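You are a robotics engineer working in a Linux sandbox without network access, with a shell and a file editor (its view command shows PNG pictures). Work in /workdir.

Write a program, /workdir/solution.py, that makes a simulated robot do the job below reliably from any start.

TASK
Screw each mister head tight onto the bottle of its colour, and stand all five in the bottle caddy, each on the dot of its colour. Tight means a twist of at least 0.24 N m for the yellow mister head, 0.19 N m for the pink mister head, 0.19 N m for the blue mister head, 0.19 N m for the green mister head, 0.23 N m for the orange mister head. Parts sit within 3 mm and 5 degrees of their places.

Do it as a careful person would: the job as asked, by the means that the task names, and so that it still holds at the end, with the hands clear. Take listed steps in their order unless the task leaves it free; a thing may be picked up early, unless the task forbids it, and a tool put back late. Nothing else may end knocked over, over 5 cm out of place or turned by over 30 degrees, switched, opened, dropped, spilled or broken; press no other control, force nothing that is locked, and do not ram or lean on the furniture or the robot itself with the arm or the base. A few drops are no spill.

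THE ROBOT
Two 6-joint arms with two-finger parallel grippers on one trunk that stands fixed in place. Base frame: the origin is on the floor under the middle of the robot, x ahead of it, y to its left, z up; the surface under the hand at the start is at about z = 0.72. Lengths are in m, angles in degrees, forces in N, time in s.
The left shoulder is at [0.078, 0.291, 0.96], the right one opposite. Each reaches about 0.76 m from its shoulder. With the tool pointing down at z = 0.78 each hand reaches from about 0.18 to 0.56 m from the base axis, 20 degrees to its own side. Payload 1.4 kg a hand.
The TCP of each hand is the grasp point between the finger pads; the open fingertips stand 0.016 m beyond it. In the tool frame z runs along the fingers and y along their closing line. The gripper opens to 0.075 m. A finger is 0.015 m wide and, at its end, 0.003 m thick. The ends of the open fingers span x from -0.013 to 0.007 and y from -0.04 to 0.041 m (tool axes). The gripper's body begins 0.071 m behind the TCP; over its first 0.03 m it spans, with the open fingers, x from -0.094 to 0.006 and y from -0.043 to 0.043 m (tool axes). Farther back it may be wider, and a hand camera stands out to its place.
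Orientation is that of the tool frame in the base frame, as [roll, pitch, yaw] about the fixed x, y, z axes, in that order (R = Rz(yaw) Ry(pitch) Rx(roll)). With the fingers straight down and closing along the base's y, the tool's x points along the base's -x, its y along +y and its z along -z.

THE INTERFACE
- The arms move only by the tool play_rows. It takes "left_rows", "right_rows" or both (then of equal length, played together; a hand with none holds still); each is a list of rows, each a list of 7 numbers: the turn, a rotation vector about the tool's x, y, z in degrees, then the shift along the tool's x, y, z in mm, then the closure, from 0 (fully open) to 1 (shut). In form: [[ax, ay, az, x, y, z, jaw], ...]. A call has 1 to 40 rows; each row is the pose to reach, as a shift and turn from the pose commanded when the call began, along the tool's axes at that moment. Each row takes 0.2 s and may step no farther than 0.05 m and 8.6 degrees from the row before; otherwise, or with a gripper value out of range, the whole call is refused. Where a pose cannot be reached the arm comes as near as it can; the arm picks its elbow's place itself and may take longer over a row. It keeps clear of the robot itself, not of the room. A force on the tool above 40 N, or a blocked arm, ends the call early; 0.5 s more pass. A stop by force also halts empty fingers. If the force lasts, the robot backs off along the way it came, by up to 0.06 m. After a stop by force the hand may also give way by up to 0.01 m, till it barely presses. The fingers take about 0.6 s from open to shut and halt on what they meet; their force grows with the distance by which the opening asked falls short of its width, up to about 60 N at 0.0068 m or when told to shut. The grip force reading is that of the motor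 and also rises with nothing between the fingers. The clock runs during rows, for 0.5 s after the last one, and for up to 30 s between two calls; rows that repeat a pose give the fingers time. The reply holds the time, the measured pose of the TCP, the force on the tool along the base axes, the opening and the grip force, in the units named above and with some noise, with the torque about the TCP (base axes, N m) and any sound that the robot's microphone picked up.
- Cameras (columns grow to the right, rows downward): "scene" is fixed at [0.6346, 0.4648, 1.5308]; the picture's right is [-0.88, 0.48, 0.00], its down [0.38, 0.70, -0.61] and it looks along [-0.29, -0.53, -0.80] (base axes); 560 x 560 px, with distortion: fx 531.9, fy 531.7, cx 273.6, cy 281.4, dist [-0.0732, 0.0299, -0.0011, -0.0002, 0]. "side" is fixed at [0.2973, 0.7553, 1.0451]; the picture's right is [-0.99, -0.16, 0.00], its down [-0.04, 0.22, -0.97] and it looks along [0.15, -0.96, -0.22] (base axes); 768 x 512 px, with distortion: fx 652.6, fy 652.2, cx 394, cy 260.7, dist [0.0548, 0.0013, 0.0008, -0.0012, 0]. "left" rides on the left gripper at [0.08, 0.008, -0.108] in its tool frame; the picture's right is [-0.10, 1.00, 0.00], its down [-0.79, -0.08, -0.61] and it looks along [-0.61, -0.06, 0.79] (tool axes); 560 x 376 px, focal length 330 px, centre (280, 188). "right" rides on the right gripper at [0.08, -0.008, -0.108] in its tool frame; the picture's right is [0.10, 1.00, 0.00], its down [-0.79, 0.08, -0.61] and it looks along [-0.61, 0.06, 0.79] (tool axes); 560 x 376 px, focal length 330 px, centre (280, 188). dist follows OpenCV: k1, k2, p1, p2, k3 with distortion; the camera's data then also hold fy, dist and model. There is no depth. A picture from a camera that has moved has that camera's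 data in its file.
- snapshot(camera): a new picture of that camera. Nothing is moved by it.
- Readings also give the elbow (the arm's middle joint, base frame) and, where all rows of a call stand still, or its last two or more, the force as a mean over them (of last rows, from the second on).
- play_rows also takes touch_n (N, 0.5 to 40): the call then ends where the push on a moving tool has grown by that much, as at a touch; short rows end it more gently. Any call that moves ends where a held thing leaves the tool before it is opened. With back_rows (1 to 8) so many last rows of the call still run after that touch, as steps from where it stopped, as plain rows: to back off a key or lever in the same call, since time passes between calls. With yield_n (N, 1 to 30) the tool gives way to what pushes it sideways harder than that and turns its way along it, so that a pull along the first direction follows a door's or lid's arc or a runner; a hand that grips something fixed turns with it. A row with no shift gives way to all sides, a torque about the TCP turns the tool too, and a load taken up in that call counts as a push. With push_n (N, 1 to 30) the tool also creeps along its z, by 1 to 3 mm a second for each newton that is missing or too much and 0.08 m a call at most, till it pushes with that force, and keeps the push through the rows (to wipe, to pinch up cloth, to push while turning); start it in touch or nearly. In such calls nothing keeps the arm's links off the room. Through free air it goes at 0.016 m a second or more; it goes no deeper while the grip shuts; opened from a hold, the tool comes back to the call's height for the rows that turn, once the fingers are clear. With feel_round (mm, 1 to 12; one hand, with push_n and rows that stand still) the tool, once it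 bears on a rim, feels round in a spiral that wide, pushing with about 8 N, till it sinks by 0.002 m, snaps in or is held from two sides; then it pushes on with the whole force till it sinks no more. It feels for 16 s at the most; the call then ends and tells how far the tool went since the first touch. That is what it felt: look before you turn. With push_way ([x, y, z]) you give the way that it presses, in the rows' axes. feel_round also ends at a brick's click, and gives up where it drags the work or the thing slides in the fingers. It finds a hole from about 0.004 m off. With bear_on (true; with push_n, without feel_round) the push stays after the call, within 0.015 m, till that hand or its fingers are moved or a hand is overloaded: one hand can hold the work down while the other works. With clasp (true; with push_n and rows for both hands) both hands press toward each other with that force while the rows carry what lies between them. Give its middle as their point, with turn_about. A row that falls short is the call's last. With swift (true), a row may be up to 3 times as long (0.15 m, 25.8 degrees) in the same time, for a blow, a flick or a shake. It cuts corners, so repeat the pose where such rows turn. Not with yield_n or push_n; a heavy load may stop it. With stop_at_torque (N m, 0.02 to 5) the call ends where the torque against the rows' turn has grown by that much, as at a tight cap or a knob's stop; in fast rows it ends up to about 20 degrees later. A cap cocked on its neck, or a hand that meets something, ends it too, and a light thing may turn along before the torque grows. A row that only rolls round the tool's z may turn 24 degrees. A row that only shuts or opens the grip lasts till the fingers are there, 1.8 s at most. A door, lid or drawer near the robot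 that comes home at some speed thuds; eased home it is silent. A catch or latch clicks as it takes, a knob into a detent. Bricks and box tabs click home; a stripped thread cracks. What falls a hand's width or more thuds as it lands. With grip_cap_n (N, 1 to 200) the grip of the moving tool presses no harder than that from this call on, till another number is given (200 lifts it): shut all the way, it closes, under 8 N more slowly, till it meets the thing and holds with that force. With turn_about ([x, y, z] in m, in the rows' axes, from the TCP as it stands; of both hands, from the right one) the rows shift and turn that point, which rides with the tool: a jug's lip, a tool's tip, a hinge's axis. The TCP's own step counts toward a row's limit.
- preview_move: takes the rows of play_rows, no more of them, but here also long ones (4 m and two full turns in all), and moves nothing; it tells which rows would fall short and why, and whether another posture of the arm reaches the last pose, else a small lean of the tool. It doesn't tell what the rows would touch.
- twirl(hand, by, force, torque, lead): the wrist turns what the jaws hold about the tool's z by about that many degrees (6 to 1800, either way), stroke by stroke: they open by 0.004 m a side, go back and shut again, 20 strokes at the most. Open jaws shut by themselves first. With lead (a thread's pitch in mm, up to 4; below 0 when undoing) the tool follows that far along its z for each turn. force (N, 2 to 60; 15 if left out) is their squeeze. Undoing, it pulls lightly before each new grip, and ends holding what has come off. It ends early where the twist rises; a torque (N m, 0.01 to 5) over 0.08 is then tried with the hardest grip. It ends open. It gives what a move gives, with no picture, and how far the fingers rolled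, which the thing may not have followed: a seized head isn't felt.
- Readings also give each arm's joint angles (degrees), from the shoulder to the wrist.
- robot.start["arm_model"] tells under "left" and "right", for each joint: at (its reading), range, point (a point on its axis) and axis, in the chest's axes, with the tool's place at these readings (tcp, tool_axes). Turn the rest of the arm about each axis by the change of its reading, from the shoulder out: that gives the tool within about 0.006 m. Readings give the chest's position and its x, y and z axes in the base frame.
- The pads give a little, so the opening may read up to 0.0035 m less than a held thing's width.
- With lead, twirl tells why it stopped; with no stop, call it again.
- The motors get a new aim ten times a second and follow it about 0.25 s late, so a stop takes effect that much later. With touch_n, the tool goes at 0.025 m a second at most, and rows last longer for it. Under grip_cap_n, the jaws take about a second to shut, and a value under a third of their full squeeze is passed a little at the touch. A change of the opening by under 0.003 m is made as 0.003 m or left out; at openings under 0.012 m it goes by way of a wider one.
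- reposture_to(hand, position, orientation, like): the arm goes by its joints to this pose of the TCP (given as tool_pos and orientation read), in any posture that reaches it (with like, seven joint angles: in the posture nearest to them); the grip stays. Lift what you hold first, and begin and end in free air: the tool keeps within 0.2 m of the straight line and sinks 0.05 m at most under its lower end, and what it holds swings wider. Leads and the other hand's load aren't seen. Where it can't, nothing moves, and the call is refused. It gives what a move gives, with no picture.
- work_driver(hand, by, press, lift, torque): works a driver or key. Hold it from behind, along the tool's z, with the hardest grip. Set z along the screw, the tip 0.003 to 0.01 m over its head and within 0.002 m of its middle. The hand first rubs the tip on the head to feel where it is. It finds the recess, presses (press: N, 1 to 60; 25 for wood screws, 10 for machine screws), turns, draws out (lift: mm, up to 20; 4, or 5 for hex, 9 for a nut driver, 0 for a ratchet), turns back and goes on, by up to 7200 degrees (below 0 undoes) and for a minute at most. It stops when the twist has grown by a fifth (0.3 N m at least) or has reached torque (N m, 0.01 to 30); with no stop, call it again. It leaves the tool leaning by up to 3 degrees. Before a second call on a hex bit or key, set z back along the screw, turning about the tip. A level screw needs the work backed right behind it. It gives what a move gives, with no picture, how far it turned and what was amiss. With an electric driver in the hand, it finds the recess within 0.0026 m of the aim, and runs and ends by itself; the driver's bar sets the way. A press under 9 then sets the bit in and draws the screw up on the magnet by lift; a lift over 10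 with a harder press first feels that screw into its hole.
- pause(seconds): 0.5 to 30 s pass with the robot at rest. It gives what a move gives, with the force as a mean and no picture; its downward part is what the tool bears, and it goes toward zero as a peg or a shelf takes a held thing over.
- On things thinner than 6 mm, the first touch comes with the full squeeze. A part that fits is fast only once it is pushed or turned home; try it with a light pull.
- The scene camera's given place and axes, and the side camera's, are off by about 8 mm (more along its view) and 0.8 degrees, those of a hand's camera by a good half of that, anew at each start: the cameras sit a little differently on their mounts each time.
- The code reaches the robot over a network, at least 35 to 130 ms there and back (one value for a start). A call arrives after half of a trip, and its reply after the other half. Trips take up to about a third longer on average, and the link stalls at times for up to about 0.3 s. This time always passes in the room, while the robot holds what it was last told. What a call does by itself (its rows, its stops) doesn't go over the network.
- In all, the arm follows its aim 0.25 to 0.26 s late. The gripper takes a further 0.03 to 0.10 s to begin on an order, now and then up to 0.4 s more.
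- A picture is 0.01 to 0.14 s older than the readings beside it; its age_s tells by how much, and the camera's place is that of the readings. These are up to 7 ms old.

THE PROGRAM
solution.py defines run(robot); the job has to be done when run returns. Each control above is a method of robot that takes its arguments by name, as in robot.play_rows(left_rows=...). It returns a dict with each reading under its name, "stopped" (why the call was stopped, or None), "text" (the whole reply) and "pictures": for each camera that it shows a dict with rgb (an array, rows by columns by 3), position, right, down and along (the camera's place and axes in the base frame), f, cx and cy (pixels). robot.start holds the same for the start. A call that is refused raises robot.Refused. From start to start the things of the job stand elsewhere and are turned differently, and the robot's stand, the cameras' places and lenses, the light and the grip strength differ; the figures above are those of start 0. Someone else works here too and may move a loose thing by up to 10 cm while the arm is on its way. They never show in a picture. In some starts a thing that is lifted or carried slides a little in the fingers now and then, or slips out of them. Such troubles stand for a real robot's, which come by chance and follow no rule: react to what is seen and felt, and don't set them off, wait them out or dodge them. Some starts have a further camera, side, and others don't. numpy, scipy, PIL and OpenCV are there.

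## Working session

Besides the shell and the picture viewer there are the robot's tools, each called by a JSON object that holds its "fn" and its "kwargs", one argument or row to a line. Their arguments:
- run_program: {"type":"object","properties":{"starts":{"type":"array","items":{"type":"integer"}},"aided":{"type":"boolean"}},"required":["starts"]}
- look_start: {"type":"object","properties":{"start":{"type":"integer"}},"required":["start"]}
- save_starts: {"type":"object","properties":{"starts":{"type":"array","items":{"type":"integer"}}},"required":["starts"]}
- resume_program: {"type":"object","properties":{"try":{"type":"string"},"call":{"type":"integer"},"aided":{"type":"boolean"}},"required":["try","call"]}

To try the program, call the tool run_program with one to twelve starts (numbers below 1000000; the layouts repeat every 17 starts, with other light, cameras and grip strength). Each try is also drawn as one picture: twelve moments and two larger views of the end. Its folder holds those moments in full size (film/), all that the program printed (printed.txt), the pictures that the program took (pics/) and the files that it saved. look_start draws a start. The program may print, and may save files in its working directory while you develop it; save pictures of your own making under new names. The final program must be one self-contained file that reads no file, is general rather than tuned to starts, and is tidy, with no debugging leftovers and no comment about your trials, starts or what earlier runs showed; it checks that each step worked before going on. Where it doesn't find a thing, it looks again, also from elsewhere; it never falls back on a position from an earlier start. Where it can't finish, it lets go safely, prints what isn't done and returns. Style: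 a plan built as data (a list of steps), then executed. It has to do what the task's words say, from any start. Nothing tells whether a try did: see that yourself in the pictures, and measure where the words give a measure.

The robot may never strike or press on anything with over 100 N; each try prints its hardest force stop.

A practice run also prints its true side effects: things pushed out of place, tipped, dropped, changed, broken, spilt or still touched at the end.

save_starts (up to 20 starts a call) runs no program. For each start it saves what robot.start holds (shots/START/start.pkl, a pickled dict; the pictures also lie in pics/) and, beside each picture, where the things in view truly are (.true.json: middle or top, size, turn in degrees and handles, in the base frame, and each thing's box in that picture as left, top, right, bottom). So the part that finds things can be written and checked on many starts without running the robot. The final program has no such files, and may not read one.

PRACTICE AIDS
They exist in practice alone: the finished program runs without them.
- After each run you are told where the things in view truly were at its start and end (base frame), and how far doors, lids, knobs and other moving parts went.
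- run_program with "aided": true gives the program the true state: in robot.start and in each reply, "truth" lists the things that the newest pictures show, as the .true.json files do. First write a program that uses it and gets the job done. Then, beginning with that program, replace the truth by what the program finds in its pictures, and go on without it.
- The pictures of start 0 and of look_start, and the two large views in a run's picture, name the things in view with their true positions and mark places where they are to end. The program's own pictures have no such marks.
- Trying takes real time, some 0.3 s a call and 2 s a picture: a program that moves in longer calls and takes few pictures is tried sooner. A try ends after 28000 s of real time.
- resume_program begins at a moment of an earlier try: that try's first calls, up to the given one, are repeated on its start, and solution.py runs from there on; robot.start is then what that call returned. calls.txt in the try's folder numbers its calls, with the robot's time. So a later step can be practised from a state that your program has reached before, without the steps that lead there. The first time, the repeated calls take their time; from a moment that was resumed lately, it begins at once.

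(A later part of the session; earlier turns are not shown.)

```bash
cd /workdir; cat src/d_arm.py src/e_world.py
```

```text
# ---------------------------------------------------------------- moving

OPEN = 0.075
ROW_SHIFT, ROW_TURN, ROWS_PER_CALL = 0.03, 7.5, 22
TOO_COSTLY = 6
SIGHT_LINE = np.linspace([0, 0, -0.06, 0.03], [0, 0, -0.2, 0.01], 8)
UP = shift(z=1.0) - np.eye(4)    # pose + h * UP is the pose raised by h


def count_rows(poses, stride):
    """How many rows of at most this stride a smooth path through the poses needs."""
    steps = step_between(poses[:-1], poses[1:])
    longest = np.maximum(norm(steps[:, :3], axis=1) / stride, norm(steps[:, 3:], axis=1) / ROW_TURN).max()
    return max(1, math.ceil(longest * len(steps)))


def straining(margin):
    """A cost that is 1 at a joint's limit."""
    return np.exp(np.minimum(-margin / 4, 5))


def crowding(gap):
    """A cost that is 1 at a touch."""
    return np.exp(np.minimum(-gap / 0.004, 5))


class Arm:
    """One arm with its hand and camera. Its poses and joint angles are true ones, not readings."""

    def __init__(self, world, name):
        self.world, self.name, self.side = world, name, 1 if name == "left" else -1
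        self.given_mount = inv(self.read_pose()) @ camera_pose(world.reply["pictures"][name])
        self.shoulder, self.white = shift(0.06, 0.3 * self.side, 0.96), None
        self.calibrate(np.zeros(len(CALIBRATION_SLACK)))
        self.jaw = float(np.clip(1 - self.opening / OPEN, 0, 1))
        self.load = self.grip = None    # the thing held, and the tool's pose in that thing's frame
        self.home = shift(0.25, 0.4 * self.side, 0.98) @ pointing(0)

    def calibrate(self, calibration):
        self.calibration, self.offsets = calibration, calibration[:6]
        self.mount = moved(self.given_mount, calibration[6:12])
        self.seat = moved(self.shoulder, calibration[12:]) @ inv(self.shoulder)

    def reading(self, key):
        return np.array(self.world.reply[f"{self.name}_{key}"])

    def read_pose(self):
        return make_pose(self.reading("tool_pos"), Rotation.from_euler("xyz", self.reading("orientation"), True))

    @property
    def other(self):
        return self.world.right if self.side == 1 else self.world.left

    @property
    def opening(self):
        return float(self.reading("gripper_width"))

    def joints(self, tool=None):
        if tool is None:
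            return solve_joints(self.side, self.read_pose()) + self.offsets
        return solve_joints(self.side, inv(self.seat) @ tool)

    def pose(self, joints=None):
        return self.seat @ link_poses(self.side, self.joints() if joints is None else joints)[-1]

    def margin(self, joints):
        return joint_margin(joints - self.offsets)

    def balls(self, joints, opening=None, loaded=True):
        """Balls (centre and radius) round the hand, the links and the load."""
        *links, tool = link_poses(self.side, joints)
        groups = [(tool, hand_balls(self.opening if opening is None else opening)), *zip(links, LINK_BALLS)]
        if loaded and self.load:
            groups.append((tool @ inv(self.grip), self.load.shape.balls))
        return np.concatenate([placed_balls(self.seat @ pose, balls) for pose, balls in groups], -2)

    def clearance(self, joints):
        """The least gap between the arm with its load and everything else."""
        balls = self.balls(joints)
        return np.minimum(self.world.room_for(balls), ball_distance(balls, self.other.balls(self.other.joints())))

    def strain(self, tools, opening, ignore):
        """What the tool poses cost, for being near the joints' limits and near things."""
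        joints = self.joints(tools)
        cost = straining(self.margin(joints))
        within = cost < 3
        cost[within] += crowding(self.world.room_for(self.balls(joints[within], opening, loaded=False), ignore))
        return cost

    def play(self, poses, hold=0, **options):
        """Leads the tool through the poses, a row each; returns why it was stopped, or None."""
        readings = link_poses(self.side, self.joints(poses) - self.offsets)[-1]
        chunks = np.array_split(readings, math.ceil(len(readings) / ROWS_PER_CALL))
        for chunk in chunks:
            steps = step_between(np.eye(4), inv(self.read_pose()) @ chunk)
            rows = np.c_[steps[:, 3:], 1000 * steps[:, :3], np.full(len(steps), self.jaw)].tolist()
            rows += rows[-1:] * hold * (chunk is chunks[-1])
            stopped = self.world.call("play_rows", **{f"{self.name}_rows": rows}, **options)
            if stopped:
                return stopped
        return None

    def follow(self, poses, hold=0, **options):
        stopped = self.play(poses, hold, **options)
        if self.load and self.opening < 0.008:
            thing = self.release()
            raise Trouble(f"{thing} slipped out of the {self.name} hand")
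        if stopped:
            raise Trouble(f"the {self.name} arm was stopped: {stopped}")

    def line(self, *goals, stride=0.015, **options):
        """Straight moves from goal to goal; rows are `stride` apart at most."""
        if self.margin(self.joints(np.array(goals))).min() < -6:
            raise Trouble(f"the {self.name} arm cannot reach that far")
        poses = []
        for start, goal in itertools.pairwise([self.pose(), *goals]):
            step, count = step_between(start, goal), count_rows(np.array([start, goal]), stride)
            poses += [moved(start, step * (i + 1) / count) for i in range(count)]
        self.follow(np.array(poses), 1, **options)

    def settle(self, goal, tolerance=0.0008):
        """Takes out what sag and friction leave of a move."""
        for _ in range(3):
            error = step_between(self.pose(), goal)
            if norm(error[:3]) < tolerance and norm(error[3:]) < 1.2:
                return
            self.line(goal, stride=0.004)

    def turn_about(self, axis, degrees, feed=0.0, **options):
        """Turns the tool about the z of the pose `axis` and moves it along that by `feed`."""
        shares = np.linspace(0, 1, math.ceil(abs(degrees) / ROW_TURN) + 1)[1:]
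        screw = turn(Z, degrees * shares) @ shift(z=feed * shares)
        return self.play(axis @ screw @ inv(axis) @ self.pose(), **options)

    def routes(self, goal):
        """Ways to the goal as lists of joint angles, the plainest first."""
        start, first, last = self.pose(), self.joints(), self.joints(goal)
        yield [first, last]
        for height in (0.86, 0.9, 0.94, 0.98, 1.01):
            leave, arrive = (self.joints(pose + max(0, height - pose[2, 3]) * UP) for pose in (start, goal))
            yield from ([first, leave, last], [first, arrive, last], [first, leave, arrive, last])
        dice = np.random.default_rng(0)
        for spread in np.linspace(5, 45, 150):
            detour = dice.normal(0, spread, (2, 6))
            yield [first, first + (last - first) * 0.2 + detour[0], last + (first - last) * 0.2 + detour[1], last]

    def way_to(self, goal, tries=200):
        """The first route that keeps clear of the things, the trunk and the other arm, or one that nearly does."""
        ends = np.array([self.joints(), self.joints(goal)])
        gaps, least_margin = self.clearance(ends), min(1, *self.margin(ends)) - 0.5
        best, best_lack = None, -0.008
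        for route in itertools.islice(self.routes(goal), tries if self.margin(ends[1]) > -6 else 0):
            path = np.vstack([np.linspace(a, b, 2 + int(abs(b - a).max() / 3)) for a, b in itertools.pairwise(route)])
            poses = self.pose(path)
            if self.margin(self.joints(poses)).min() < least_margin:
                continue
            walked = np.r_[0, np.cumsum(norm(np.diff(poses[:, :3, 3], axis=0), axis=1))]
            wanted = np.minimum(0.02, np.minimum(gaps[0] + 0.1 * walked, gaps[1] + 0.1 * (walked[-1] - walked)))
            lack = (self.clearance(path) - wanted).min()
            if lack > best_lack:
                best, best_lack = route, lack
            if lack > -0.001:
                break
        return best

    def travel(self, goal):
        """A move through free air."""
        route = self.way_to(goal)
        if route is None:
            raise Trouble(f"the {self.name} arm finds no free way")
        legs = [np.linspace(a, b, 1 + count_rows(self.pose(np.linspace(a, b, 12)), ROW_SHIFT))[1:]
                for a, b in itertools.pairwise(route) if abs(b - a).max() > 0.05]
        if legs:
            self.follow(self.pose(np.vstack(legs)), 1)

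    def park(self):
        if norm(step_between(self.pose(), self.home) / ([0.02] * 3 + [8] * 3)) > 1:
            self.travel(self.home)

    def open(self, opening=OPEN):
        self.jaw = 1 - opening / OPEN
        if abs(self.opening - opening) > 0.002:
            self.world.call("play_rows", **{f"{self.name}_rows": [[0] * 6 + [self.jaw]]})

    def shut(self, force):
        self.jaw = 1.0
        self.world.call("play_rows", **{f"{self.name}_rows": [[0] * 6 + [1.0]] * 2}, grip_cap_n=force)

    def hold(self, thing):
        self.load, self.grip = thing, inv(thing.pose) @ self.pose()
        thing.holder, thing.slack = self, IN_HAND

    def release(self):
        thing, self.load, self.grip = self.load, None, None
        thing.holder, thing.slack = None, PERCHED if thing.kind == "head" else ON_TABLE
        return thing

    def view(self):
        picture = self.world.robot.snapshot(camera=self.name)["pictures"][self.name]
        return View(self, picture, self.other)

    def watch(self, point, avoid=(), ignore=()):
        """Goes where the camera sees the point well, and from another side than the directions `avoid`."""
        heading, slant, roll, distance = (a.ravel() for a in np.meshgrid(
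            np.arange(-180, 180, 15), (20, 32, 44, 56, 68), (-50, -25, 0, 25, 50), (0.2, 0.25, 0.3, 0.36)))
        sights = shift(*point) @ pointing(heading, slant)
        tools = sights @ shift(z=-distance) @ turn(Z, roll) @ turn(Y, 22) @ shift(*-self.mount[:3, 3])
        joints = self.joints(tools)
        cost = straining(self.margin(joints)) + 3 * distance + abs(slant - 48) / 100
        cost += abs(joints - self.joints(self.home))[:, 0] / 200
        for direction in avoid:
            cost += np.maximum(sights[:, :3, 2] @ direction, 0) ** 4
        best = np.argsort(cost)[:900]
        line = placed_balls(sights[best], SIGHT_LINE)
        free = np.minimum(ball_distance(line, self.other.balls(self.other.joints(), loaded=False)),
                          self.world.room_for(line, ignore))
        cost[best] += crowding((self.clearance(joints[best]) - 0.02) / 3) - 25 * np.minimum(free, 0)
        for k in best[np.argsort(cost[best])][:30]:
            if cost[k] < TOO_COSTLY and self.way_to(tools[k], 16):
                self.travel(tools[k])
                print("   watch", self.name, cost[k].round(2), heading[k], slant[k], roll[k], distance[k])
                return sights[k, :3, 2]
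        raise Trouble(f"the {self.name} camera finds no free view")


# ---------------------------------------------------------------- knowing where things are

# Tool poses (x, y, z, heading, pitch, roll) that cover the table and turn every joint far enough to calibrate it.
SCAN = {"left": [(0.27, 0.34, 0.98, -110, -10, 5), (0.35, 0.21, 0.98, -65, 5, 15), (0.32, -0.01, 1.03, -135, -25, 30),
                 (0.40, -0.05, 0.97, -85, 30, -10), (0.30, -0.04, 1.00, 50, -10, -5),
                 (0.38, 0.05, 0.99, 50, -25, -25), (0.43, 0.18, 0.95, 90, 10, -5), (0.36, 0.18, 0.98, 0, 15, 0)],
        "right": [(0.28, -0.19, 0.96, -30, -15, 15), (0.38, -0.14, 0.95, -10, 35, -30), (0.31, 0.03, 0.96, 5, 10, 30),
                  (0.44, -0.09, 0.95, 50, 5, -15), (0.39, 0.00, 0.99, 110, 5, -15), (0.45, -0.07, 0.96, 120, 5, -10),
                  (0.30, -0.18, 0.96, 100, -25, -30)]}
UNEXPLORED = np.array([[0.55, 0, 0.79, 0.4, 0.6, 0.08, 0.01]])


class World:
    """The robot, its latest readings and what is known of the things on the table."""

    def __init__(self, robot):
        self.robot, self.reply = robot, robot.start
        self.left, self.right = Arm(self, "left"), Arm(self, "right")
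        self.arms = (self.left, self.right)
        self.things, self.cells, self.near_edge = {}, {}, None
        self.fixed_blocks = np.vstack([TRUNK, UNEXPLORED])

    @property
    def caddy(self):
        return self.things["caddy", None]

    def add(self, thing):
        self.things[thing.kind, thing.colour] = thing
        return thing

    def seated(self, colour):
        """Whether the head of that colour sits on its bottle's neck."""
        offset = (inv(self.things["bottle", colour].pose) @ self.things["head", colour].pose)[:3, 3]
        return norm(offset[:2]) < 0.006 and offset[2] < COLLAR_RESTING + 0.004

    def call(self, control, **arguments):
        """Runs a control, keeps its readings and returns why it was stopped, or None."""
        try:
            self.reply = getattr(self.robot, control)(**arguments)
        except self.robot.Refused as refusal:
            raise Trouble(f"a move was refused: {refusal}") from refusal
        for arm in self.arms:
            if arm.load:
                arm.load.pose = arm.pose() @ inv(arm.grip)
        return self.reply["stopped"]

    def room_for(self, balls, ignore=()):
        """The least gap between sets of balls (..., n, 4) and whatever stands still."""
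        centres = balls[..., :3]
        distance = np.minimum(block_distance(self.fixed_blocks, centres), centres[..., 2] - TABLE)
        for thing in self.things.values():
            if thing not in ignore and not thing.holder:
                local = apply(inv(thing.pose), centres)
                near = norm(local, axis=-1) < 0.22
                distance[near] = np.minimum(distance[near], block_distance(thing.shape.blocks, local[near]))
        return (distance - balls[..., 3]).min(-1, initial=1)

    def scan(self, arm, offset=(0, 0, 0)):
        views = []
        arm.other.park()
        arm.open()
        for *position, heading, pitch, roll in SCAN[arm.name]:
            pose = shift(*np.add(position, offset)) @ pointing(heading, pitch) @ turn(X, -roll)
            if arm.margin(arm.joints(pose)) > 3:
                arm.travel(pose)
                views.append(arm.view())
        return views

    def survey(self):
        """Finds all things and calibrates both arms and their cameras."""
        views = []
        for offset in ((0, 0, 0), (0.05, 0, -0.01), (-0.04, 0, 0.02)):
            for arm in self.arms:
                views += self.scan(arm, offset)
                arm.white = white_point([view.rgb for view in views if view.arm is arm])
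            for view in views:
                view.develop()
            self.discover(views)
            seen = fit(views, list(self.things.values()), (60, 24, 8), calibrate=True)
            self.things = {key: thing for key, thing in self.things.items() if thing in seen}
            if len(seen) == 2 * len(TIGHT) + 1:
                break
        if ("caddy", None) not in self.things:
            raise Trouble("the caddy was not found")
        posts = [POST + [*thing.xy, TABLE, 0, 0, 0, 0] for thing in self.things.values() if thing.kind == "head"]
        self.fixed_blocks = np.vstack([TRUNK, *posts])
        self.near_edge = min(thing.xy[0] for thing in self.things.values()) - 0.005

    def discover(self, views):
        """Adds each missing thing where most of the views agree on it."""
        if ("caddy", None) not in self.things:
            score, pose, cells = max((caddy_candidate(view, list(TIGHT)) for view in views), key=lambda c: c[0])
            if score > MATCHED:
                self.cells = cells
                self.add(Thing("caddy", None, caddy_shape(cells), pose))
        for colour in TIGHT:
            for thing in (Thing("bottle", colour, bottle_shape(colour), None),
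                          Thing("head", colour, head_shape(colour), None, PERCHED)):
                if (thing.kind, colour) in self.things:
                    continue
                found = [c for view in views for c in candidates(view, thing) if c[0] > MATCHED]
                if found:
                    scores, poses = (np.array(column) for column in zip(*found))
                    agree = norm(poses[:, None, :2, 3] - poses[:, :2, 3], axis=2) < 0.04
                    agree &= abs(wrap(yaw_of(poses)[:, None] - yaw_of(poses))) < 40
                    thing.pose = poses[(agree @ (scores - 0.45) ** 2 + 0.1 * scores).argmax()]
                    self.add(thing)

    def look(self, *arms, wanted=()):
        """Takes a picture with each arm and brings the things in them up to date; returns those seen."""
        views = [arm.view() for arm in arms]
        for view in views:
            view.develop()
        things = list(self.things.values())
        seen = fit(views, things, (28, 8))
        missed = {thing: thing.pose for thing in things if thing not in seen and not thing.holder
                  and (thing in wanted or any(self.in_plain_view(view, thing) for view in views))}
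        if [thing for thing in missed if self.find_again(views, thing)]:
            seen = fit(views, things, (14, 6))
            for thing in set(missed) - seen:
                thing.pose = missed[thing]
        for arm in self.arms:
            if arm.load in seen:
                arm.grip = inv(arm.load.pose) @ arm.pose()
        return seen

    def in_plain_view(self, view, thing):
        mask = view.open_to(thing.pose[:3, 3], [other for other in self.things.values() if other is not thing])
        return match(view, thing.shape, thing.pose, thing.hues[0], mask, 0)[0] is not None

    def find_again(self, views, thing):
        """Searches the views for a thing that is not where it was, and moves it there if it is found."""
        if thing.kind == "caddy":
            return False
        found = [c for view in views for c in candidates(view, thing, near=thing.xy)]
        score, pose = max(found, key=lambda c: c[0], default=(0, None))
        if score > 0.62:
            thing.pose = pose
        return score > 0.62

    def search(self, thing):
        """Looks for a thing from several sides with the free hands."""
        tried = []
        for arm in sorted(self.arms, key=lambda arm: -arm.side * thing.xy[1]) * 3:
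            if not arm.load:
                arm.other.park()
                arm.open()
                tried.append(arm.watch(thing.pose[:3, 3] + [0, 0, 0.03], tried, [thing]))
                if thing in self.look(arm, wanted=[thing]):
                    return
        raise Trouble(f"{thing} was not found")
```

```bash
cd /workdir; cat src/f_carry.py src/g_job.py; cat tools/wrap.py tools/build.py tools/ed.py
```

```text
# ---------------------------------------------------------------- picking and placing

# Height of the grip on the thing, the opening before it, the squeeze, the width it should find, the first lift.
Grasp = namedtuple("Grasp", "height opening force width lift")
GRASPS = {"bottle": Grasp(0.08, 0.06, 40, 0.031, 0.045),
          "head": Grasp(0.0405, 0.042, 60, 0.018, 0.09),
          "mister": Grasp(COLLAR_TIGHT + 0.0405, 0.042, 60, 0.018, 0.045)}
BACK_OFF = 0.055

Carry = namedtuple("Carry", "cost arm grip source twist goal")


def grips_on(thing, pitches):
    """Poses of the tool in the thing's frame, and a small cost for each."""
    headings = np.arange(0, 360, 20) if thing.kind == "bottle" else (0, 180)
    heading, pitch = (a.ravel() for a in np.meshgrid(headings, pitches))
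    height = GRASPS[thing.kind].height - (0.0001 * abs(pitch) if thing.kind == "bottle" else 0)
    return shift(z=height) @ pointing(heading, pitch), 0.005 * abs(pitch)


def visit_costs(arm, thing, poses, grips, twists=(0,)):
    """What it costs to lift the thing from each pose, or to set it down there: [pose, grip, twist]."""
    grasp, shares = GRASPS[thing.kind], np.array([0.3, 0.65, 1])
    raised = poses[:, None, None] @ shift(z=grasp.lift * shares) @ turn(Z, np.outer(twists, shares))
    carried = arm.strain(raised[:, None] @ grips[:, None, None], grasp.width, [thing]).max(-1)
    backed_off = (poses[:, None] @ grips)[:, :, None] @ shift(z=[0, -BACK_OFF / 2, -BACK_OFF])
    empty = arm.strain(backed_off, grasp.opening, [thing]).max(-1)
    nozzle = thing.shape.balls[thing.shape.balls[:, 0] > 0.022]
    swing = crowding(arm.world.room_for(placed_balls(raised, nozzle), [thing])).max(-1)
    return carried + empty[..., None] + swing[:, None] + 0.002 * np.abs(twists)


def plan_carry(arms, thing, goals, dislike=None, sources=None, source_costs=0.0, pitches=(0, 10, 20, 30, 40, 50, -15)):
    """The best arm and grip to take the thing from one of the sources to one of the goals.

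    Without sources it starts from where it is, and in the grip it is in if it is held.
    The shutting fingers may spin a head a little in its stand, and it may be twisted as it is lifted.
    dislike(goal, grip) adds to the cost.
    """
    held = sources is None and thing.holder
    twists = (0, 25, -25, 50, -50) if thing.kind == "head" else (0,)
    if sources is None:
        spins = np.array([0, 15, -15] if thing.kind == "head" and not held else [0])
        sources, source_costs = thing.pose @ turn(Z, spins), 0.02 * abs(spins)
    carries = []
    for arm in [thing.holder] if held else [arm for arm in arms if arm.load in (None, thing)]:
        grips, costs = (arm.grip[None], np.zeros(1)) if held else grips_on(thing, pitches)
        picks = np.zeros((1, 1, 1)) if held else visit_costs(arm, thing, sources, grips, twists)
        picks = picks + np.reshape(source_costs, (-1, 1, 1)) + costs[:, None]
        best = np.argsort(picks.min((0, 2)))[:16]
        picks, grips = picks[:, best], grips[best]
        places = visit_costs(arm, thing, goals, grips)[..., 0] + (dislike(goals[:, None], grips) if dislike else 0)
        totals = picks.min((0, 2)) + places.min(0)
        k = totals.argmin()
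        source, twist = np.unravel_index(picks[:, k].argmin(), (len(picks), picks.shape[2]))
        carries.append(Carry(totals[k], arm, grips[k], sources[source], twists[twist], goals[places[:, k].argmin()]))
    return min(carries, key=lambda carry: carry.cost, default=Carry(math.inf, *[None] * 5))


def has_moved(thing, before):
    turned = 0 if thing.kind == "bottle" else abs(wrap(yaw_of(thing.pose) - yaw_of(before)))
    return norm(thing.xy - before[:2, 3]) > 0.012 or turned > 15


def grasp(world, thing, plan):
    """Looks at the thing from close by and shuts a hand on it; plan() gives the carry, which is returned."""
    for _ in range(5):
        carry, before = plan(), thing.pose
        if carry.cost > TOO_COSTLY:
            raise Trouble(f"no way to carry {thing} was found")
        if thing.holder:
            return carry
        arm, how, spin = carry.arm, GRASPS[thing.kind], inv(before) @ carry.source
        arm.other.park()
        arm.travel(carry.source @ carry.grip @ shift(z=-BACK_OFF))
        arm.open(how.opening)
        if thing not in world.look(arm, wanted=[thing]):
            world.search(thing)
        elif not has_moved(thing, before):
            goal = thing.pose @ spin @ carry.grip
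            arm.line(goal @ shift(z=-0.04), goal, stride=0.01)
            arm.settle(goal, 0.0015)
            arm.shut(how.force)
            if abs(arm.opening - how.width) < 0.004:
                thing.pose = thing.pose @ spin
                arm.hold(thing)
                return carry
            arm.open(max(how.opening, min(OPEN, arm.opening + 0.01)))
            arm.line(goal @ shift(z=-BACK_OFF))
    raise Trouble(f"{thing} could not be grasped")


def pick_up(world, thing, plan):
    """Grasps and lifts the thing, unless it is held already."""
    held = thing.holder
    carry = grasp(world, thing, plan)
    if not held:
        lifted = thing.pose @ shift(z=GRASPS[thing.kind].lift) @ turn(Z, carry.twist)
        carry.arm.line(lifted @ carry.arm.grip, stride=0.012)
    return carry


def hover(arm, goal):
    arm.other.park()
    arm.travel((goal + GRASPS[arm.load.kind].lift * UP) @ arm.grip)


def lower(arm, goal):
    """Sets the load down on the goal, which is just below it."""
    arm.line((goal + 0.003 * UP) @ arm.grip, stride=0.01)
    arm.settle((goal + 0.003 * UP) @ arm.grip, 0.0012)
    arm.line((goal - 0.0005 * UP) @ arm.grip, stride=0.002)


def let_go(arm, height):
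    """Opens the hand and backs away from a load that stands at this height."""
    thing = arm.release()
    thing.pose = standing(thing.xy, yaw_of(thing.pose), height)
    arm.open(GRASPS[thing.kind].opening)
    arm.line(arm.pose() @ shift(z=-BACK_OFF), stride=0.012)


def set_down(world, arm, goal):
    """Stands the load on the table and sees that it stays standing."""
    thing = arm.load
    hover(arm, goal)
    world.look(arm)
    lower(arm, goal)
    let_go(arm, TABLE)
    if thing not in world.look(arm, wanted=[thing]):
        world.search(thing)


def line_up(world, arm, support, goal, heights):
    """Lowers the load toward goal(), a pose on the support, and at each height corrects it by both cameras."""
    thing, before = arm.load, support.pose
    tried = [(arm.pose() @ arm.mount)[:3, 2]]
    tried.append(arm.other.watch(goal()[:3, 3] + [0, 0, 0.04], tried, [support]))
    for height in heights:
        for _ in range(4):
            arm.line((goal() + height * UP) @ arm.grip, stride=0.01)
            arm.settle((goal() + height * UP) @ arm.grip)
            seen = world.look(arm, arm.other, wanted=[support])
            if has_moved(support, before):
                raise Trouble(f"{support} has been moved")
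            error = step_between(thing.pose, goal() + height * UP)
            if not seen >= {thing, support}:
                tried.append(arm.other.watch(goal()[:3, 3] + [0, 0, 0.04], tried, [support]))
            elif norm(error[:2]) < 0.002 and norm(error[3:5]) < 2.5:
                break
        else:
            raise Trouble(f"{thing} could not be lined up with {support}")


# ---------------------------------------------------------------- the job

THREAD_PITCH = 0.004
STROKE = np.arange(140, -51, -10)    # headings of the right hand while it turns a head on the table
THREAD_HOLDS = 170                   # turn after which a bottle can be lifted by its head
ALL_YAWS = np.arange(-180, 180, 15)

# Where a mister is tightened: tilted so that the left hand holds it from the side and the right has a long stroke.
IN_AIR = make_pose([0.388, -0.054, 0.975], Rotation.from_rotvec([31, -35, 0], degrees=True)) @ shift(z=-0.037)
AIR_STROKE = np.arange(136, -65, -5)
SIDE_GRIP = shift(z=0.019) @ pointing(-94, 90)
SPARE_TORQUE = 0.25


def spot_costs(world, thing, spots):
    """What it costs to screw a head on at each of these places."""
    ignore = [thing, world.things.get(("head", thing.colour))]
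    height = COLLAR_RESTING + GRASPS["head"].height
    tools = standing(spots.T)[:, None] @ shift(z=height) @ pointing(STROKE[::3])
    footprint = np.c_[spots, np.full((len(spots), 2), (TABLE + 0.06, 0.03))][:, None]
    return (world.right.strain(tools, GRASPS["head"].opening, ignore).max(-1)
            + crowding(world.room_for(footprint - [0, 0, 0.03, 0.03], [thing]) - 0.042))


def work_spot(world, thing):
    """A free place on the table, no nearer to its edge than the things stood."""
    spots = np.array(list(itertools.product(world.near_edge + np.arange(0, 0.2, 0.01), np.arange(-0.1, 0.12, 0.01))))
    return spots[(spot_costs(world, thing, spots) + 0.3 * abs(spots[:, 1])).argmin()]


def survey(world, _):
    world.survey()


def bring_bottle(world, colour):
    bottle = world.things.get(("bottle", colour))
    if ("mister", colour) in world.things or world.seated(colour):
        return
    if not bottle.holder and spot_costs(world, bottle, bottle.xy[None])[0] < 0.5:
        return
    carry = pick_up(world, bottle, lambda: plan_carry(world.arms, bottle, standing(work_spot(world, bottle), ALL_YAWS)))
    set_down(world, carry.arm, carry.goal)


def seat_head(world, colour):
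    if ("mister", colour) in world.things or world.seated(colour):
        return
    bottle, head = world.things["bottle", colour], world.things["head", colour]

    def seat(yaw):
        return standing(bottle.xy, yaw, TABLE + COLLAR_RESTING)

    def regrasps(goal, grip):
        lost = (STROKE[0] + 5 - yaw_of(goal @ grip @ DOWN)) % 360
        return 0.25 * (lost > 25) + 0.4 * (lost % 180 > 25)

    carry = pick_up(world, head, lambda: plan_carry([world.right], head, seat(STROKE[0] + ALL_YAWS), regrasps))
    arm, yaw = carry.arm, yaw_of(carry.goal)
    hover(arm, seat(yaw))
    line_up(world, arm, bottle, lambda: seat(yaw), (0.085, 0.015))
    lower(arm, seat(yaw) - 0.001 * UP)
    world.look(arm, arm.other)
    if not world.seated(colour):
        raise Trouble(f"{head} does not sit on its bottle")


def stroke_plan(world, head):
    """The upright grip on a seated head that leaves the right hand the longest stroke."""
    grips, _ = grips_on(head, [0])
    grip = min(grips, key=lambda grip: (STROKE[0] + 8 - yaw_of(head.pose @ grip @ DOWN)) % 360)
    cost = world.right.strain(head.pose @ grip @ shift(z=[0, -BACK_OFF]), GRASPS["head"].opening, [head]).max()
    return Carry(cost, world.right, grip, head.pose, 0, head.pose)


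def start_thread(world, colour):
    """Turns the head while pressing it down; the bottle stays behind by its friction on the table."""
    if ("mister", colour) in world.things:
        return
    bottle, head, arm = world.things["bottle", colour], world.things["head", colour], world.right
    arm.other.park()
    for _ in range(4):
        heading = yaw_of(arm.pose() @ DOWN)
        if head.holder and (tilt_of(arm.pose() @ DOWN) > 6 or heading < STROKE[-1] + 30):
            let_go(arm, head.pose[2, 3])
        grasp(world, head, lambda: stroke_plan(world, head))
        degrees = min(yaw_of(arm.pose() @ DOWN) - STROKE[-1], THREAD_HOLDS + 30 - head.turned)
        if degrees > 5:
            arm.follow(np.array([arm.pose()] * 3), push_n=10)
            arm.turn_about(standing(head.xy), -degrees, push_n=10)
            head.turned += degrees
        if head.turned >= THREAD_HOLDS:
            break
    arm.line(arm.pose() + 0.025 * UP, stride=0.008)
    bottle.pose = standing(head.xy)
    raised = head.pose @ shift(z=-COLLAR_RESTING + 0.0015)
    view = arm.view()
    view.develop()
    came, stayed = (match(view, bottle.shape, pose, colour, view.open_to(pose[:3, 3], [head]), 5)[0] or 0
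                    for pose in (raised, bottle.pose))
    print("   lift check", came, stayed)
    if came < max(stayed, 0.4):
        head.turned = 0
        lower(arm, standing(bottle.xy, yaw_of(head.pose), TABLE + COLLAR_RESTING))
        raise Trouble(f"the thread of {head} has not caught")
    del world.things["bottle", colour], world.things["head", colour]
    mister = world.add(Thing("mister", colour, mister_shape(colour, COLLAR_RESTING - 0.0015), raised))
    mister.turned = arm.release().turned
    arm.hold(mister)


def twist_felt(world, mister):
    """The lesser of the torques about the mister's axis that the two hands feel."""
    axis = mister.pose[:3, 2]
    return min(axis @ world.right.reading("moment"), -axis @ world.left.reading("moment"))


def tighten(world, colour):
    mister, left, right = world.things["mister", colour], world.left, world.right
    if mister.tight:
        return
    pick_up(world, mister, lambda: plan_carry([right], mister, mister.pose[None], pitches=[0]))
    left.park()
    left.open()
    for stroke in range(4):
        flip = yaw_of(right.grip @ DOWN)
        tools = IN_AIR @ turn(Z, AIR_STROKE - flip) @ right.grip
        tools = tools[right.margin(right.joints(tools)) > 3]
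        if stroke == 0:
            right.travel(tools[0])
            left.travel(IN_AIR @ SIDE_GRIP @ shift(z=-0.07))
        else:
            back = yaw_of(inv(mister.pose) @ tools[0] @ inv(right.grip)) % 360
            right.turn_about(mister.pose, back)
            right.line(tools[0])
        if mister not in world.look(left, right):
            raise Trouble(f"{mister} is not seen in the hand")
        goal = mister.pose @ turn(Z, -yaw_of(inv(IN_AIR) @ mister.pose)) @ SIDE_GRIP
        left.line(goal, stride=0.012)
        left.settle(goal, 0.0015)
        left.shut(60)
        if abs(left.opening - 0.054) > 0.006:
            raise Trouble(f"the left hand missed {mister}")
        degrees, before = 5 * (len(tools) - 1) - 15, mister.pose
        stopped = right.turn_about(mister.pose, -degrees, -THREAD_PITCH * degrees / 360, stop_at_torque=0.35)
        mister.turned += -yaw_of(inv(before) @ mister.pose) % 360
        print("   stroke", mister.turned, twist_felt(world, mister))
        for _ in range(16 if stopped else 0):
            right.turn_about(mister.pose, -3, hold=2)
            print("   proof", mister.pose[:3, 2] @ right.reading("moment"), mister.pose[:3, 2] @ left.reading("moment"))
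            mister.tight = twist_felt(world, mister) > TIGHT[colour] + SPARE_TORQUE
            if mister.tight or right.margin(right.joints()) < 1:
                break
        left.open()
        left.line(left.pose() @ shift(z=-0.07))
        if mister.tight:
            break
    else:
        raise Trouble(f"{mister} does not come tight")
    head = mister.pose @ shift(z=COLLAR_RESTING - 0.0015)
    mister.shape, mister.pose = mister_shape(colour, COLLAR_TIGHT), head @ shift(z=-COLLAR_TIGHT)
    right.hold(mister)
    left.park()


def dot(world, colour, yaw=0.0):
    return standing(apply(world.caddy.pose, np.array([[*world.cells[colour], 0]]))[0], yaw, TABLE + CADDY_FLOOR)


def off_dot(world, mister):
    return norm(mister.xy - dot(world, mister.colour)[:2, 3])


def stand_in_caddy(world, colour):
    mister = world.things["mister", colour]
    if not mister.holder and off_dot(world, mister) < 0.0022:
        return
    others = np.array([dot(world, other)[:2, 3] for other in TIGHT if other != colour])

    def in_the_way(goal, _):
        return crowding(norm((goal @ shift(x=0.045))[..., None, :2, 3] - others, axis=-1).min(-1) - 0.04)

    def plan(**options):
        return plan_carry(world.arms, mister, dot(world, colour, ALL_YAWS), in_the_way, **options)

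    if mister.holder and plan().cost > 0.6:
        spots = standing(work_spot(world, mister), ALL_YAWS)
        regrasp = plan(sources=spots, source_costs=visit_costs(mister.holder, mister, spots, mister.holder.grip[None]))
        if regrasp.cost < plan().cost:
            set_down(world, mister.holder, regrasp.source)
    carry = pick_up(world, mister, plan)
    arm, yaw = carry.arm, yaw_of(carry.goal)
    hover(arm, carry.goal)
    line_up(world, arm, world.caddy, lambda: dot(world, colour, yaw), (0.045, 0.005))
    lower(arm, dot(world, colour, yaw))
    let_go(arm, TABLE + CADDY_FLOOR)
    if mister not in world.look(arm, arm.other):
        world.search(mister)
    print("   off dot", off_dot(world, mister))
    if off_dot(world, mister) >= 0.0022:
        raise Trouble(f"{mister} stands {1000 * off_dot(world, mister):.1f} mm off its dot")


Step = namedtuple("Step", "action colour")
PLAN = [Step(survey, None)] + [Step(action, colour) for colour in TIGHT
                               for action in (bring_bottle, seat_head, start_thread, tighten, stand_in_caddy)]


def run(robot):
    world = World(robot)
    for step in PLAN:
        step.action(world, step.colour)
    for arm in world.arms:
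        arm.park()


import pickle as _pk, builtins as _bi, threading as _th, os as _os, traceback as _tb, time as _tm, sys as _sy, io as _io, base64 as _b64
np.set_printoptions(precision=3,suppress=True,linewidth=200,legacy='1.25')
_STATE=None
def print(*a):
    with open('out.txt','a') as f: _bi.print(REC.n,*[round(x,4) if isinstance(x,float) else x for x in a],file=f)
class _Rec:
    def __init__(s,robot): s.robot=robot;s.start=robot.start;s.Refused=robot.Refused;s.n=0;s.f=open('rec.pkl','wb');_pk.dump(robot.start,s.f);s.truth={t['name']:t for t in robot.start.get('truth') or []};s.gauge=np.eye(4);s.fresh=set()
    def __getattr__(s,name):
        def f(**k):
            r=getattr(s.robot,name)(**k);s.n+=1;_pk.dump((name,k,r),s.f);s.f.flush()
            if name=='snapshot': s.truth.update({t['name']:t for t in r.get('truth') or []})
            if r.get('stopped'): print('   stopped:',r['stopped'][:110])
            for l in r.get('text','').split('\n'):
                if 'sound' in l or 'heard' in l: print('   ',l[:120])
            return r
        return f
def _err(th):
    """believed minus true centre (mm), with the true tilt"""
    out=[]
    for kind in {'mister':('bottle','head')}.get(th.kind,(th.kind,)):
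        t=REC.truth.get('bottle caddy' if kind=='caddy' else f'{th.colour} mister {kind}')
        if not t: return None
        c={'caddy':[0,0,.02],'bottle':[0,0,.0458],'head':[.012,0,-.0077+(th.kind=='mister')*(COLLAR_TIGHT if th.tight else .081)]}[kind]
        out.append((apply(th.pose,np.array([c]))[0],np.array(t['centre']),t))
    return out
_survey=World.survey
def _sv(w):
    _survey(w)
    P=[e[0] for e in map(_err,w.things.values()) if e]
    if len(P)>3:
        A,B=np.array([p[0][:2] for p in P]),np.array([p[1][:2] for p in P]);a,b=A-A.mean(0),B-B.mean(0)
        R=turn(Z,np.degrees(np.arctan2((a[:,0]*b[:,1]-a[:,1]*b[:,0]).sum(),(a*b).sum())));REC.gauge=shift(*B.mean(0))@R@shift(*-A.mean(0))
        print('survey err',(norm(apply(REC.gauge,np.array([p[0] for p in P]))[:,:2]-B,axis=1)*1000).round(1))
    print('survey',len(w.things),*[(a.calibration*([1]*6+([1000]*3+[1]*3)*2)).round(1)[[3,4,5,6,7,8,12]] for a in w.arms])
World.survey=_sv
_look=World.look
def _lk(w,*arms,wanted=()):
    before={t:t.pose for t in w.things.values()}
    seen=_look(w,*arms,wanted=wanted);o=[]
    for t in w.things.values():
        d=step_between(before[t],t.pose)
        if t.holder or t in wanted or norm(d[:3])>.004:
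            s=f"{(t.colour or '')[:2]}-{t.kind[0]}{'*' if t.holder else ''}"
            if t not in seen: o.append(s+' UNSEEN');continue
            s+=f" d{(d[:3]*1000).round(1)}"+(f" tilt {tilt_of(t.pose):.1f}" if t.kind!='caddy' else '')
            for b,c,tt in _err(t) or []: s+=f" e{((apply(REC.gauge,b[None])[0]-c)*1000).round(1)}"
            if _err(t) and t.kind!='caddy': s+=f" T{tt['tilt']}"
            o.append(s.replace('[ ','[').replace('  ',' ').replace('  ',' '))
    print('  ',_sy._getframe(1).f_code.co_name,''.join(a.name[0] for a in arms),' | '.join(o))
    return seen
World.look=_lk
_pu=pick_up
def pick_up(w,th,plan):
    held=th.holder;c=_pu(w,th,plan);T=c.goal@c.grip@DOWN
    print('   carry',c.arm.name,'held' if held else '',f'pitch {tilt_of(T):.0f} twist {c.twist} cost {c.cost:.2f} w {c.arm.opening} goal',c.goal[:2,3],f'heading {yaw_of(T):.0f}');return c
class _P(_pk.Pickler):
    def persistent_id(s,o):
        if o is REC: return 'REC'
        if isinstance(o,type) and o.__name__ in('World','Arm','Thing','Part','Shape'): return o.__name__
class _U(_pk.Unpickler):
    def persistent_load(s,p): return globals()[p]
def _wrap(i,step):
    def action(w,c):
        if _STATE and i<_STATE[0] and not getattr(REC,'live',0): return
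        if _STATE and not getattr(REC,'live',0):
            w0,REC.gauge,REC.truth=_U(_io.BytesIO(_b64.b64decode(_STATE[1]))).load();w.__dict__.update(w0.__dict__);REC.live=1;REC.n=_STATE[2]
            for a in w.arms: a.world=w
        elif i:
            with open(f'state_{REC.n}_{i}.pkl','wb') as f: _P(f).dump((w,REC.gauge,REC.truth))
        print('##',i,step.action.__name__,c,'t',w.reply['t'])
        step.action(w,c)
    action.__name__=step.action.__name__
    return step._replace(action=action)
PLAN=[_wrap(i,s) for i,s in enumerate(PLAN)]
_run=run
def run(robot):
    global REC
    t=_th.Timer(2400,lambda:_os._exit(3));t.daemon=True;t.start()
    REC=_Rec(robot);t0=_tm.time()
    try: _run(REC)
    except Exception: print(_tb.format_exc()[-900:])
    finally: print('calls',REC.n,'real',round(_tm.time()-t0),'cpu',round(_tm.process_time()));t.cancel()
import sys,glob,base64,os
s=''.join(open(f).read() for f in sorted(glob.glob('/workdir/src/[a-z]_*.py')))
if sys.argv[1:]!=['final']:
    w=open('/workdir/tools/wrap.py').read()
    if sys.argv[1:]:
        f=glob.glob(f'/workdir/runs/{sys.argv[1]}*/state_*_{sys.argv[2]}.pkl');f=sorted(f,key=lambda x:int(x.split('_')[-2]))[int(sys.argv[3]) if sys.argv[3:] else 0];n=int(f.split('_')[-2])
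        w=w.replace('_STATE=None',f'_STATE=({sys.argv[2]},{base64.b64encode(open(f,"rb").read())!r},{n})');print('resume',f.split('/')[-2],'call',n)
    s+=w
compile(s,'solution','exec');open('/workdir/solution.py','w').write(s)
def sub(f,a,b):
    f=[x for x in __import__('glob').glob('/workdir/src/'+f+'_*.py')][0]
    s=open(f).read();assert s.count(a)==1,(f,a,s.count(a));open(f,'w').write(s.replace(a,b))
```

```bash
cd /workdir; cat runs/013_start0/out.txt; ls runs/013_start0; cat tools/calls.py; cat tools/dev.py; cat tools/fake3.py
```

```text
0 ## 0 survey None t 0.0
32 survey err [0.4 0.1 0.9 0.4 0.4 0.3 0.3 0.3 1.3 0.3 0.7]
32 survey 11 [ 1.2  1.5 -3.2  2.3 -4.2  4.5  4.4] [-2.  -0.7  0.4  3.9 -3.2 -3.6 -7.1]
32 ## 1 bring_bottle yellow t 47.3
36    grasp l ye-b d[1.4 -0.7 0. ] tilt 0.0 e[1.3 -0.6 -0.2] T0
40    carry left  pitch 0 twist 0 cost 0.00 w 0.0307 goal [ 0.27 -0.  ] heading 15
42    set_down l ye-b* d[0.1 0.2 0.4] tilt 0.7 e[1.3 0.1 -0.1] T0
50    set_down l ye-b d[-0.9 1.3 0. ] tilt 0.0 e[1.6 0.7 -0.2] T0
50 ## 2 seat_head yellow t 97.7
54    grasp r ye-h d[-1. -1.7 0.2] tilt 0.4 e[1.3 -1.2 0.1] T0
57    carry right  pitch 0 twist 0 cost 0.13 w 0.0182 goal [0.269 0.001] heading 140
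60    watch left 1.26 -90 68 -50 0.25
63    line_up rl ye-b d[-1.2 -1.7 0. ] tilt 0.0 e[0.4 -1. -0.2] T0 | ye-h* d[-0.5 0.2 0.2] tilt 0.3 e[-0.2 -0.6 -0.5] T0
68    line_up rl ye-b d[0.1 0. 0. ] tilt 0.0 e[0.4 -1. -0.2] T0 | ye-h* d[0. 0.2 -0.1] tilt 0.1 e[0.6 0.2 0.2] T0
72    line_up rl ye-b d[0.1 0. 0. ] tilt 0.0 e[0.5 -1. -0.2] T0 | ye-h* d[-0.2 0.4 0.2] tilt 0.3 e[-0. -0.7 -0.5] T0
79    seat_head rl ye-h* d[0.2 -0.6 -0.1] tilt 0.1 e[-0.2 0. -0.1] T0
79 Traceback (most recent call last):
  File "solution.py", line 1484, in run
    try: _run(REC)
         ~~~~^^^^^
  File "solution.py", line 1400, in run
    step.action(world, step.colour)
    ~~~~~~~~~~~^^^^^^^^^^^^^^^^^^^^
  File "solution.py", line 1475, in action
    step.action(w,c)
    ~~~~~~~~~~~^^^^^
  File "solution.py", line 1253, in seat_head
    raise Trouble(f"{head} does not sit on its bottle")
<run_path>.Trouble: the yellow head does not sit on its bottle

79 calls 79 real 106 cpu 30
calls.txt
film
film.png
out.txt
pics
printed.txt
rec.pkl
solution.py
state_32_1.pkl
state_50_2.pkl
exec(open('/workdir/tools/dev.py').read())
st,R=records(sys.argv[1]);off=int(sys.argv[4]) if sys.argv[4:] else 0
for i in range(int(sys.argv[2]),min(len(R)+off,int(sys.argv[3]))+1):
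    n,k,r=R[i-1-off]
    if n=='snapshot': print(i,'snap',k['camera'],[(t['name'].replace('mister ',''),t['centre'],t['yaw'],t['tilt']) for t in r.get('truth') or [] if sys.argv[5:] and sys.argv[5] in t['name']]);continue
    h='left' if 'left_rows' in k else 'right';rows=k.get(h+'_rows',[[0]*7])
    print(i,h[0],len(rows),np.round(rows[-1],1),{a:b for a,b in k.items() if 'rows' not in a} or '','->',(np.array(r[h+'_tool_pos'])*1000).round(1),r[h+'_orientation'],'F',r[h+'_contact_force'],'M',r[h+'_moment'],'w',r[h+'_gripper_width'],(r['stopped'] or '')[:60])
import os,sys,glob,pickle,time,json
os.environ['OMP_NUM_THREADS']=os.environ['OPENBLAS_NUM_THREADS']='1'
for _f in sorted(glob.glob('/workdir/src/[a-z]_*.py')): exec(compile(open(_f).read(),_f,'exec'))
cv2.setNumThreads(1)
np.set_printoptions(precision=4,suppress=True,linewidth=190)
def rundir(r): return glob.glob(f'/workdir/runs/{r}*')[0]
def records(r):
    f=open(rundir(r)+'/rec.pkl','rb');out=[]
    for _ in range(5000):
        try: out.append(pickle.load(f))
        except Exception: break
    return out[0],out[1:]
class End(BaseException): pass
class Replay:
    class Refused(Exception): pass
    def __init__(s,r,stop=None):
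        s.start,s.rec=records(r);s.n=0;s.stop=stop;s.truth={t['name']:t for t in s.start.get('truth') or []}
    def __getattr__(s,name):
        def f(**k):
            if s.n>=len(s.rec) or s.n==s.stop: raise End('end')
            nm,a,r=s.rec[s.n];s.n+=1
            if nm!=name: raise End(f'mismatch at {s.n}: {nm} {name}')
            s.truth.update({t['name']:t for t in r.get('truth') or []})
            return r
        return f
def grid(ims,n,path='/workdir/out/a.png',scale=1):
    ims=list(ims);h=max(i.shape[0] for i in ims);w=max(i.shape[1] for i in ims)
    ims=[cv2.copyMakeBorder(i,0,h-i.shape[0],0,w-i.shape[1],0) for i in ims]
    while len(ims)%n: ims.append(np.zeros_like(ims[0]))
    g=np.vstack([np.hstack(ims[i:i+n]) for i in range(0,len(ims),n)])
    if scale!=1: g=cv2.resize(g,None,fx=scale,fy=scale,interpolation=cv2.INTER_AREA if scale<1 else cv2.INTER_CUBIC)
    cv2.imwrite(path,g)
def bgr(rgb,t=None,gain=1.15):
    im=np.ascontiguousarray(np.clip(rgb[:,:,::-1]*gain,0,255).astype(np.uint8))
    if t is not None: cv2.putText(im,str(t),(5,368),0,.6,(0,255,255),2)
    return im
def overlay(view,things,t=None,fingers=False):
    im=bgr(view.rgb,t)
    for th in things:
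        for p in th.shape.parts:
            if p.colour and view.shows(p,th.pose):
                for u in part_outline(view,p,th.pose)[:,3:5]: cv2.circle(im,tuple((u*16).astype(int)),12,(0,0,255),-1,cv2.LINE_AA,4)
    if fingers:
        m=view.open_to(np.array([0,0,-5.]));im[cv2.Canny((m*255).astype(np.uint8),50,100)>0]=(255,255,0)
    return im
def true_xy(truth,th):
    t=truth.get('bottle caddy' if th.kind=='caddy' else f'{th.colour} mister '+('head' if th.kind=='head' else 'bottle'))
    if t is None: return np.full(2,np.nan),np.nan
    c=np.array(t['centre'][:2]);y=t['yaw']
    if th.kind=='head': c=c+turn(Z,y)[:2,0]*.012;y+=180
    return c,y
exec(open('/workdir/tools/dev.py').read())
import builtins,traceback
V='-v' in sys.argv
def print(*a):
    if V: builtins.print(*a)
class Fake:
    class Refused(Exception): pass
    def __init__(s,k):
        s.start=pickle.load(open(f'/workdir/shots/{k}/start.pkl','rb'));s.r=dict(s.start);s.n=0;s.rows=0;s.truth={};s.tw=0
        for f in glob.glob(f'/workdir/shots/{k}/pics/*.true.json'): s.truth.update({t['name']:t for t in json.load(open(f))['things']})
    def play_rows(s,**k):
        s.r=dict(s.r);s.n+=1;s.r['stopped']=None
        for h in('left','right'):
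            if h+'_rows' in k:
                rows=np.array(k[h+'_rows'],float);assert len(rows)<=40;s.rows+=len(rows)
                Rs=Rotation.from_rotvec(np.vstack([[0,0,0],rows[:,:3]]),degrees=True);d=(Rs[:-1].inv()*Rs[1:]).as_rotvec(degrees=True)
                assert norm(d,axis=1).max()<8.6,d
                assert norm(np.diff(np.vstack([[0,0,0],rows[:,3:6]]),axis=0),axis=1).max()<50
                w=rows[-1];R=Rotation.from_euler('xyz',s.r[h+'_orientation'],degrees=True)
                s.r[h+'_tool_pos']=list(np.array(s.r[h+'_tool_pos'])+R.apply(w[3:6])/1000);s.r[h+'_orientation']=list((R*Rotation.from_rotvec(np.radians(w[:3]))).as_euler('xyz',degrees=True))
                s.r[h+'_gripper_width']=.075*(1-w[6])
                if w[6]==1:
                    a=getattr(s.w,h);t=min((t for t in s.w.things.values() if t.kind!='caddy'),key=lambda t:norm((t.pose@shift(z=GRASPS[t.kind].height))[:3,3]-a.pose()[:3,3]))
                    s.r[h+'_gripper_width']=.054 if t.holder is a.other else GRASPS[t.kind].width
        if 'stop_at_torque' in k:
            s.tw+=1
            if s.tw%3==0: s.r['stopped']='torque'
        return s.r
def look(s,*arms,wanted=()): s.robot.pics=getattr(s.robot,'pics',0)+len(arms);return set(s.things.values())
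World.look=look
class FV:
    def develop(s): pass
    def open_to(s,*a): pass
Arm.view=lambda s:FV()
match=lambda view,shape,pose,*a:(pose[2,3],)
twist_felt=lambda *a:1
def survey_(w):
    w.cells={'green':CELLS[3],'orange':CELLS[5],'yellow':CELLS[0],'pink':CELLS[1],'blue':CELLS[2]}
    for th in [Thing('caddy',None,caddy_shape(w.cells),None)]+[t for c in TIGHT for t in(Thing('bottle',c,bottle_shape(c),None),Thing('head',c,head_shape(c),None,PERCHED))]:
        xy,yaw=true_xy(w.robot.truth,th);assert np.isfinite(xy).all(),str(th);th.pose=standing(xy,yaw,TABLE+COLLAR_IN_STAND*(th.kind=='head'));w.add(th)
    w.fixed_blocks=np.vstack([TRUNK,*[POST+[*t.xy,TABLE,0,0,0,0] for t in w.things.values() if t.kind=='head']]);w.near_edge=min(t.xy[0] for t in w.things.values())-.005
    g=np.random.default_rng(w.robot.k)
    for a in w.arms:
        c=np.zeros(18);c[3:6]=g.uniform(-5,5,3);c[12]=.0039*c[3];a.calibrate(c)
World.survey=survey_
_pu=pick_up
def pick_up(w,th,plan):
    held=th.holder;c=_pu(w,th,plan);T=c.goal@c.grip@DOWN
    LOG.append(f'{th.kind[0]}{c.arm.name[0].upper()}{"*" if held else ""}{tilt_of(T):.0f}/{c.twist}:{c.cost:.1f}');print(th,LOG[-1],c.goal[:2,3],yaw_of(c.goal),yaw_of(T));return c
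_fo=Arm.follow
def follow(s,poses,*a,**k):
    q=s.joints(poses);m=s.margin(q).min();c=s.clearance(q).min() if sys._getframe(1).f_code.co_name=='travel' else 1
    if m<1 or c<.001: LOG.append(f'[{sys._getframe(2).f_code.co_name} m{m:.0f} c{c*1000:.0f}]')
    _fo(s,poses,*a,**k)
Arm.follow=follow
for k in [int(a) for a in sys.argv[1:] if a!='-v']:
    f=Fake(k);f.k=k;w=World(f);f.w=w;LOG=[];t0=time.time()
    try:
        for st in PLAN:
            if st.action is bring_bottle: LOG.append('\n    ')
            st.action(w,st.colour)
    except Exception as e: LOG.append(traceback.format_exc()[-600:])
    builtins.print(k,'calls',f.n,'rows',f.rows,'pics',getattr(f,'pics',0),'cpu',round(time.time()-t0),*LOG)
```

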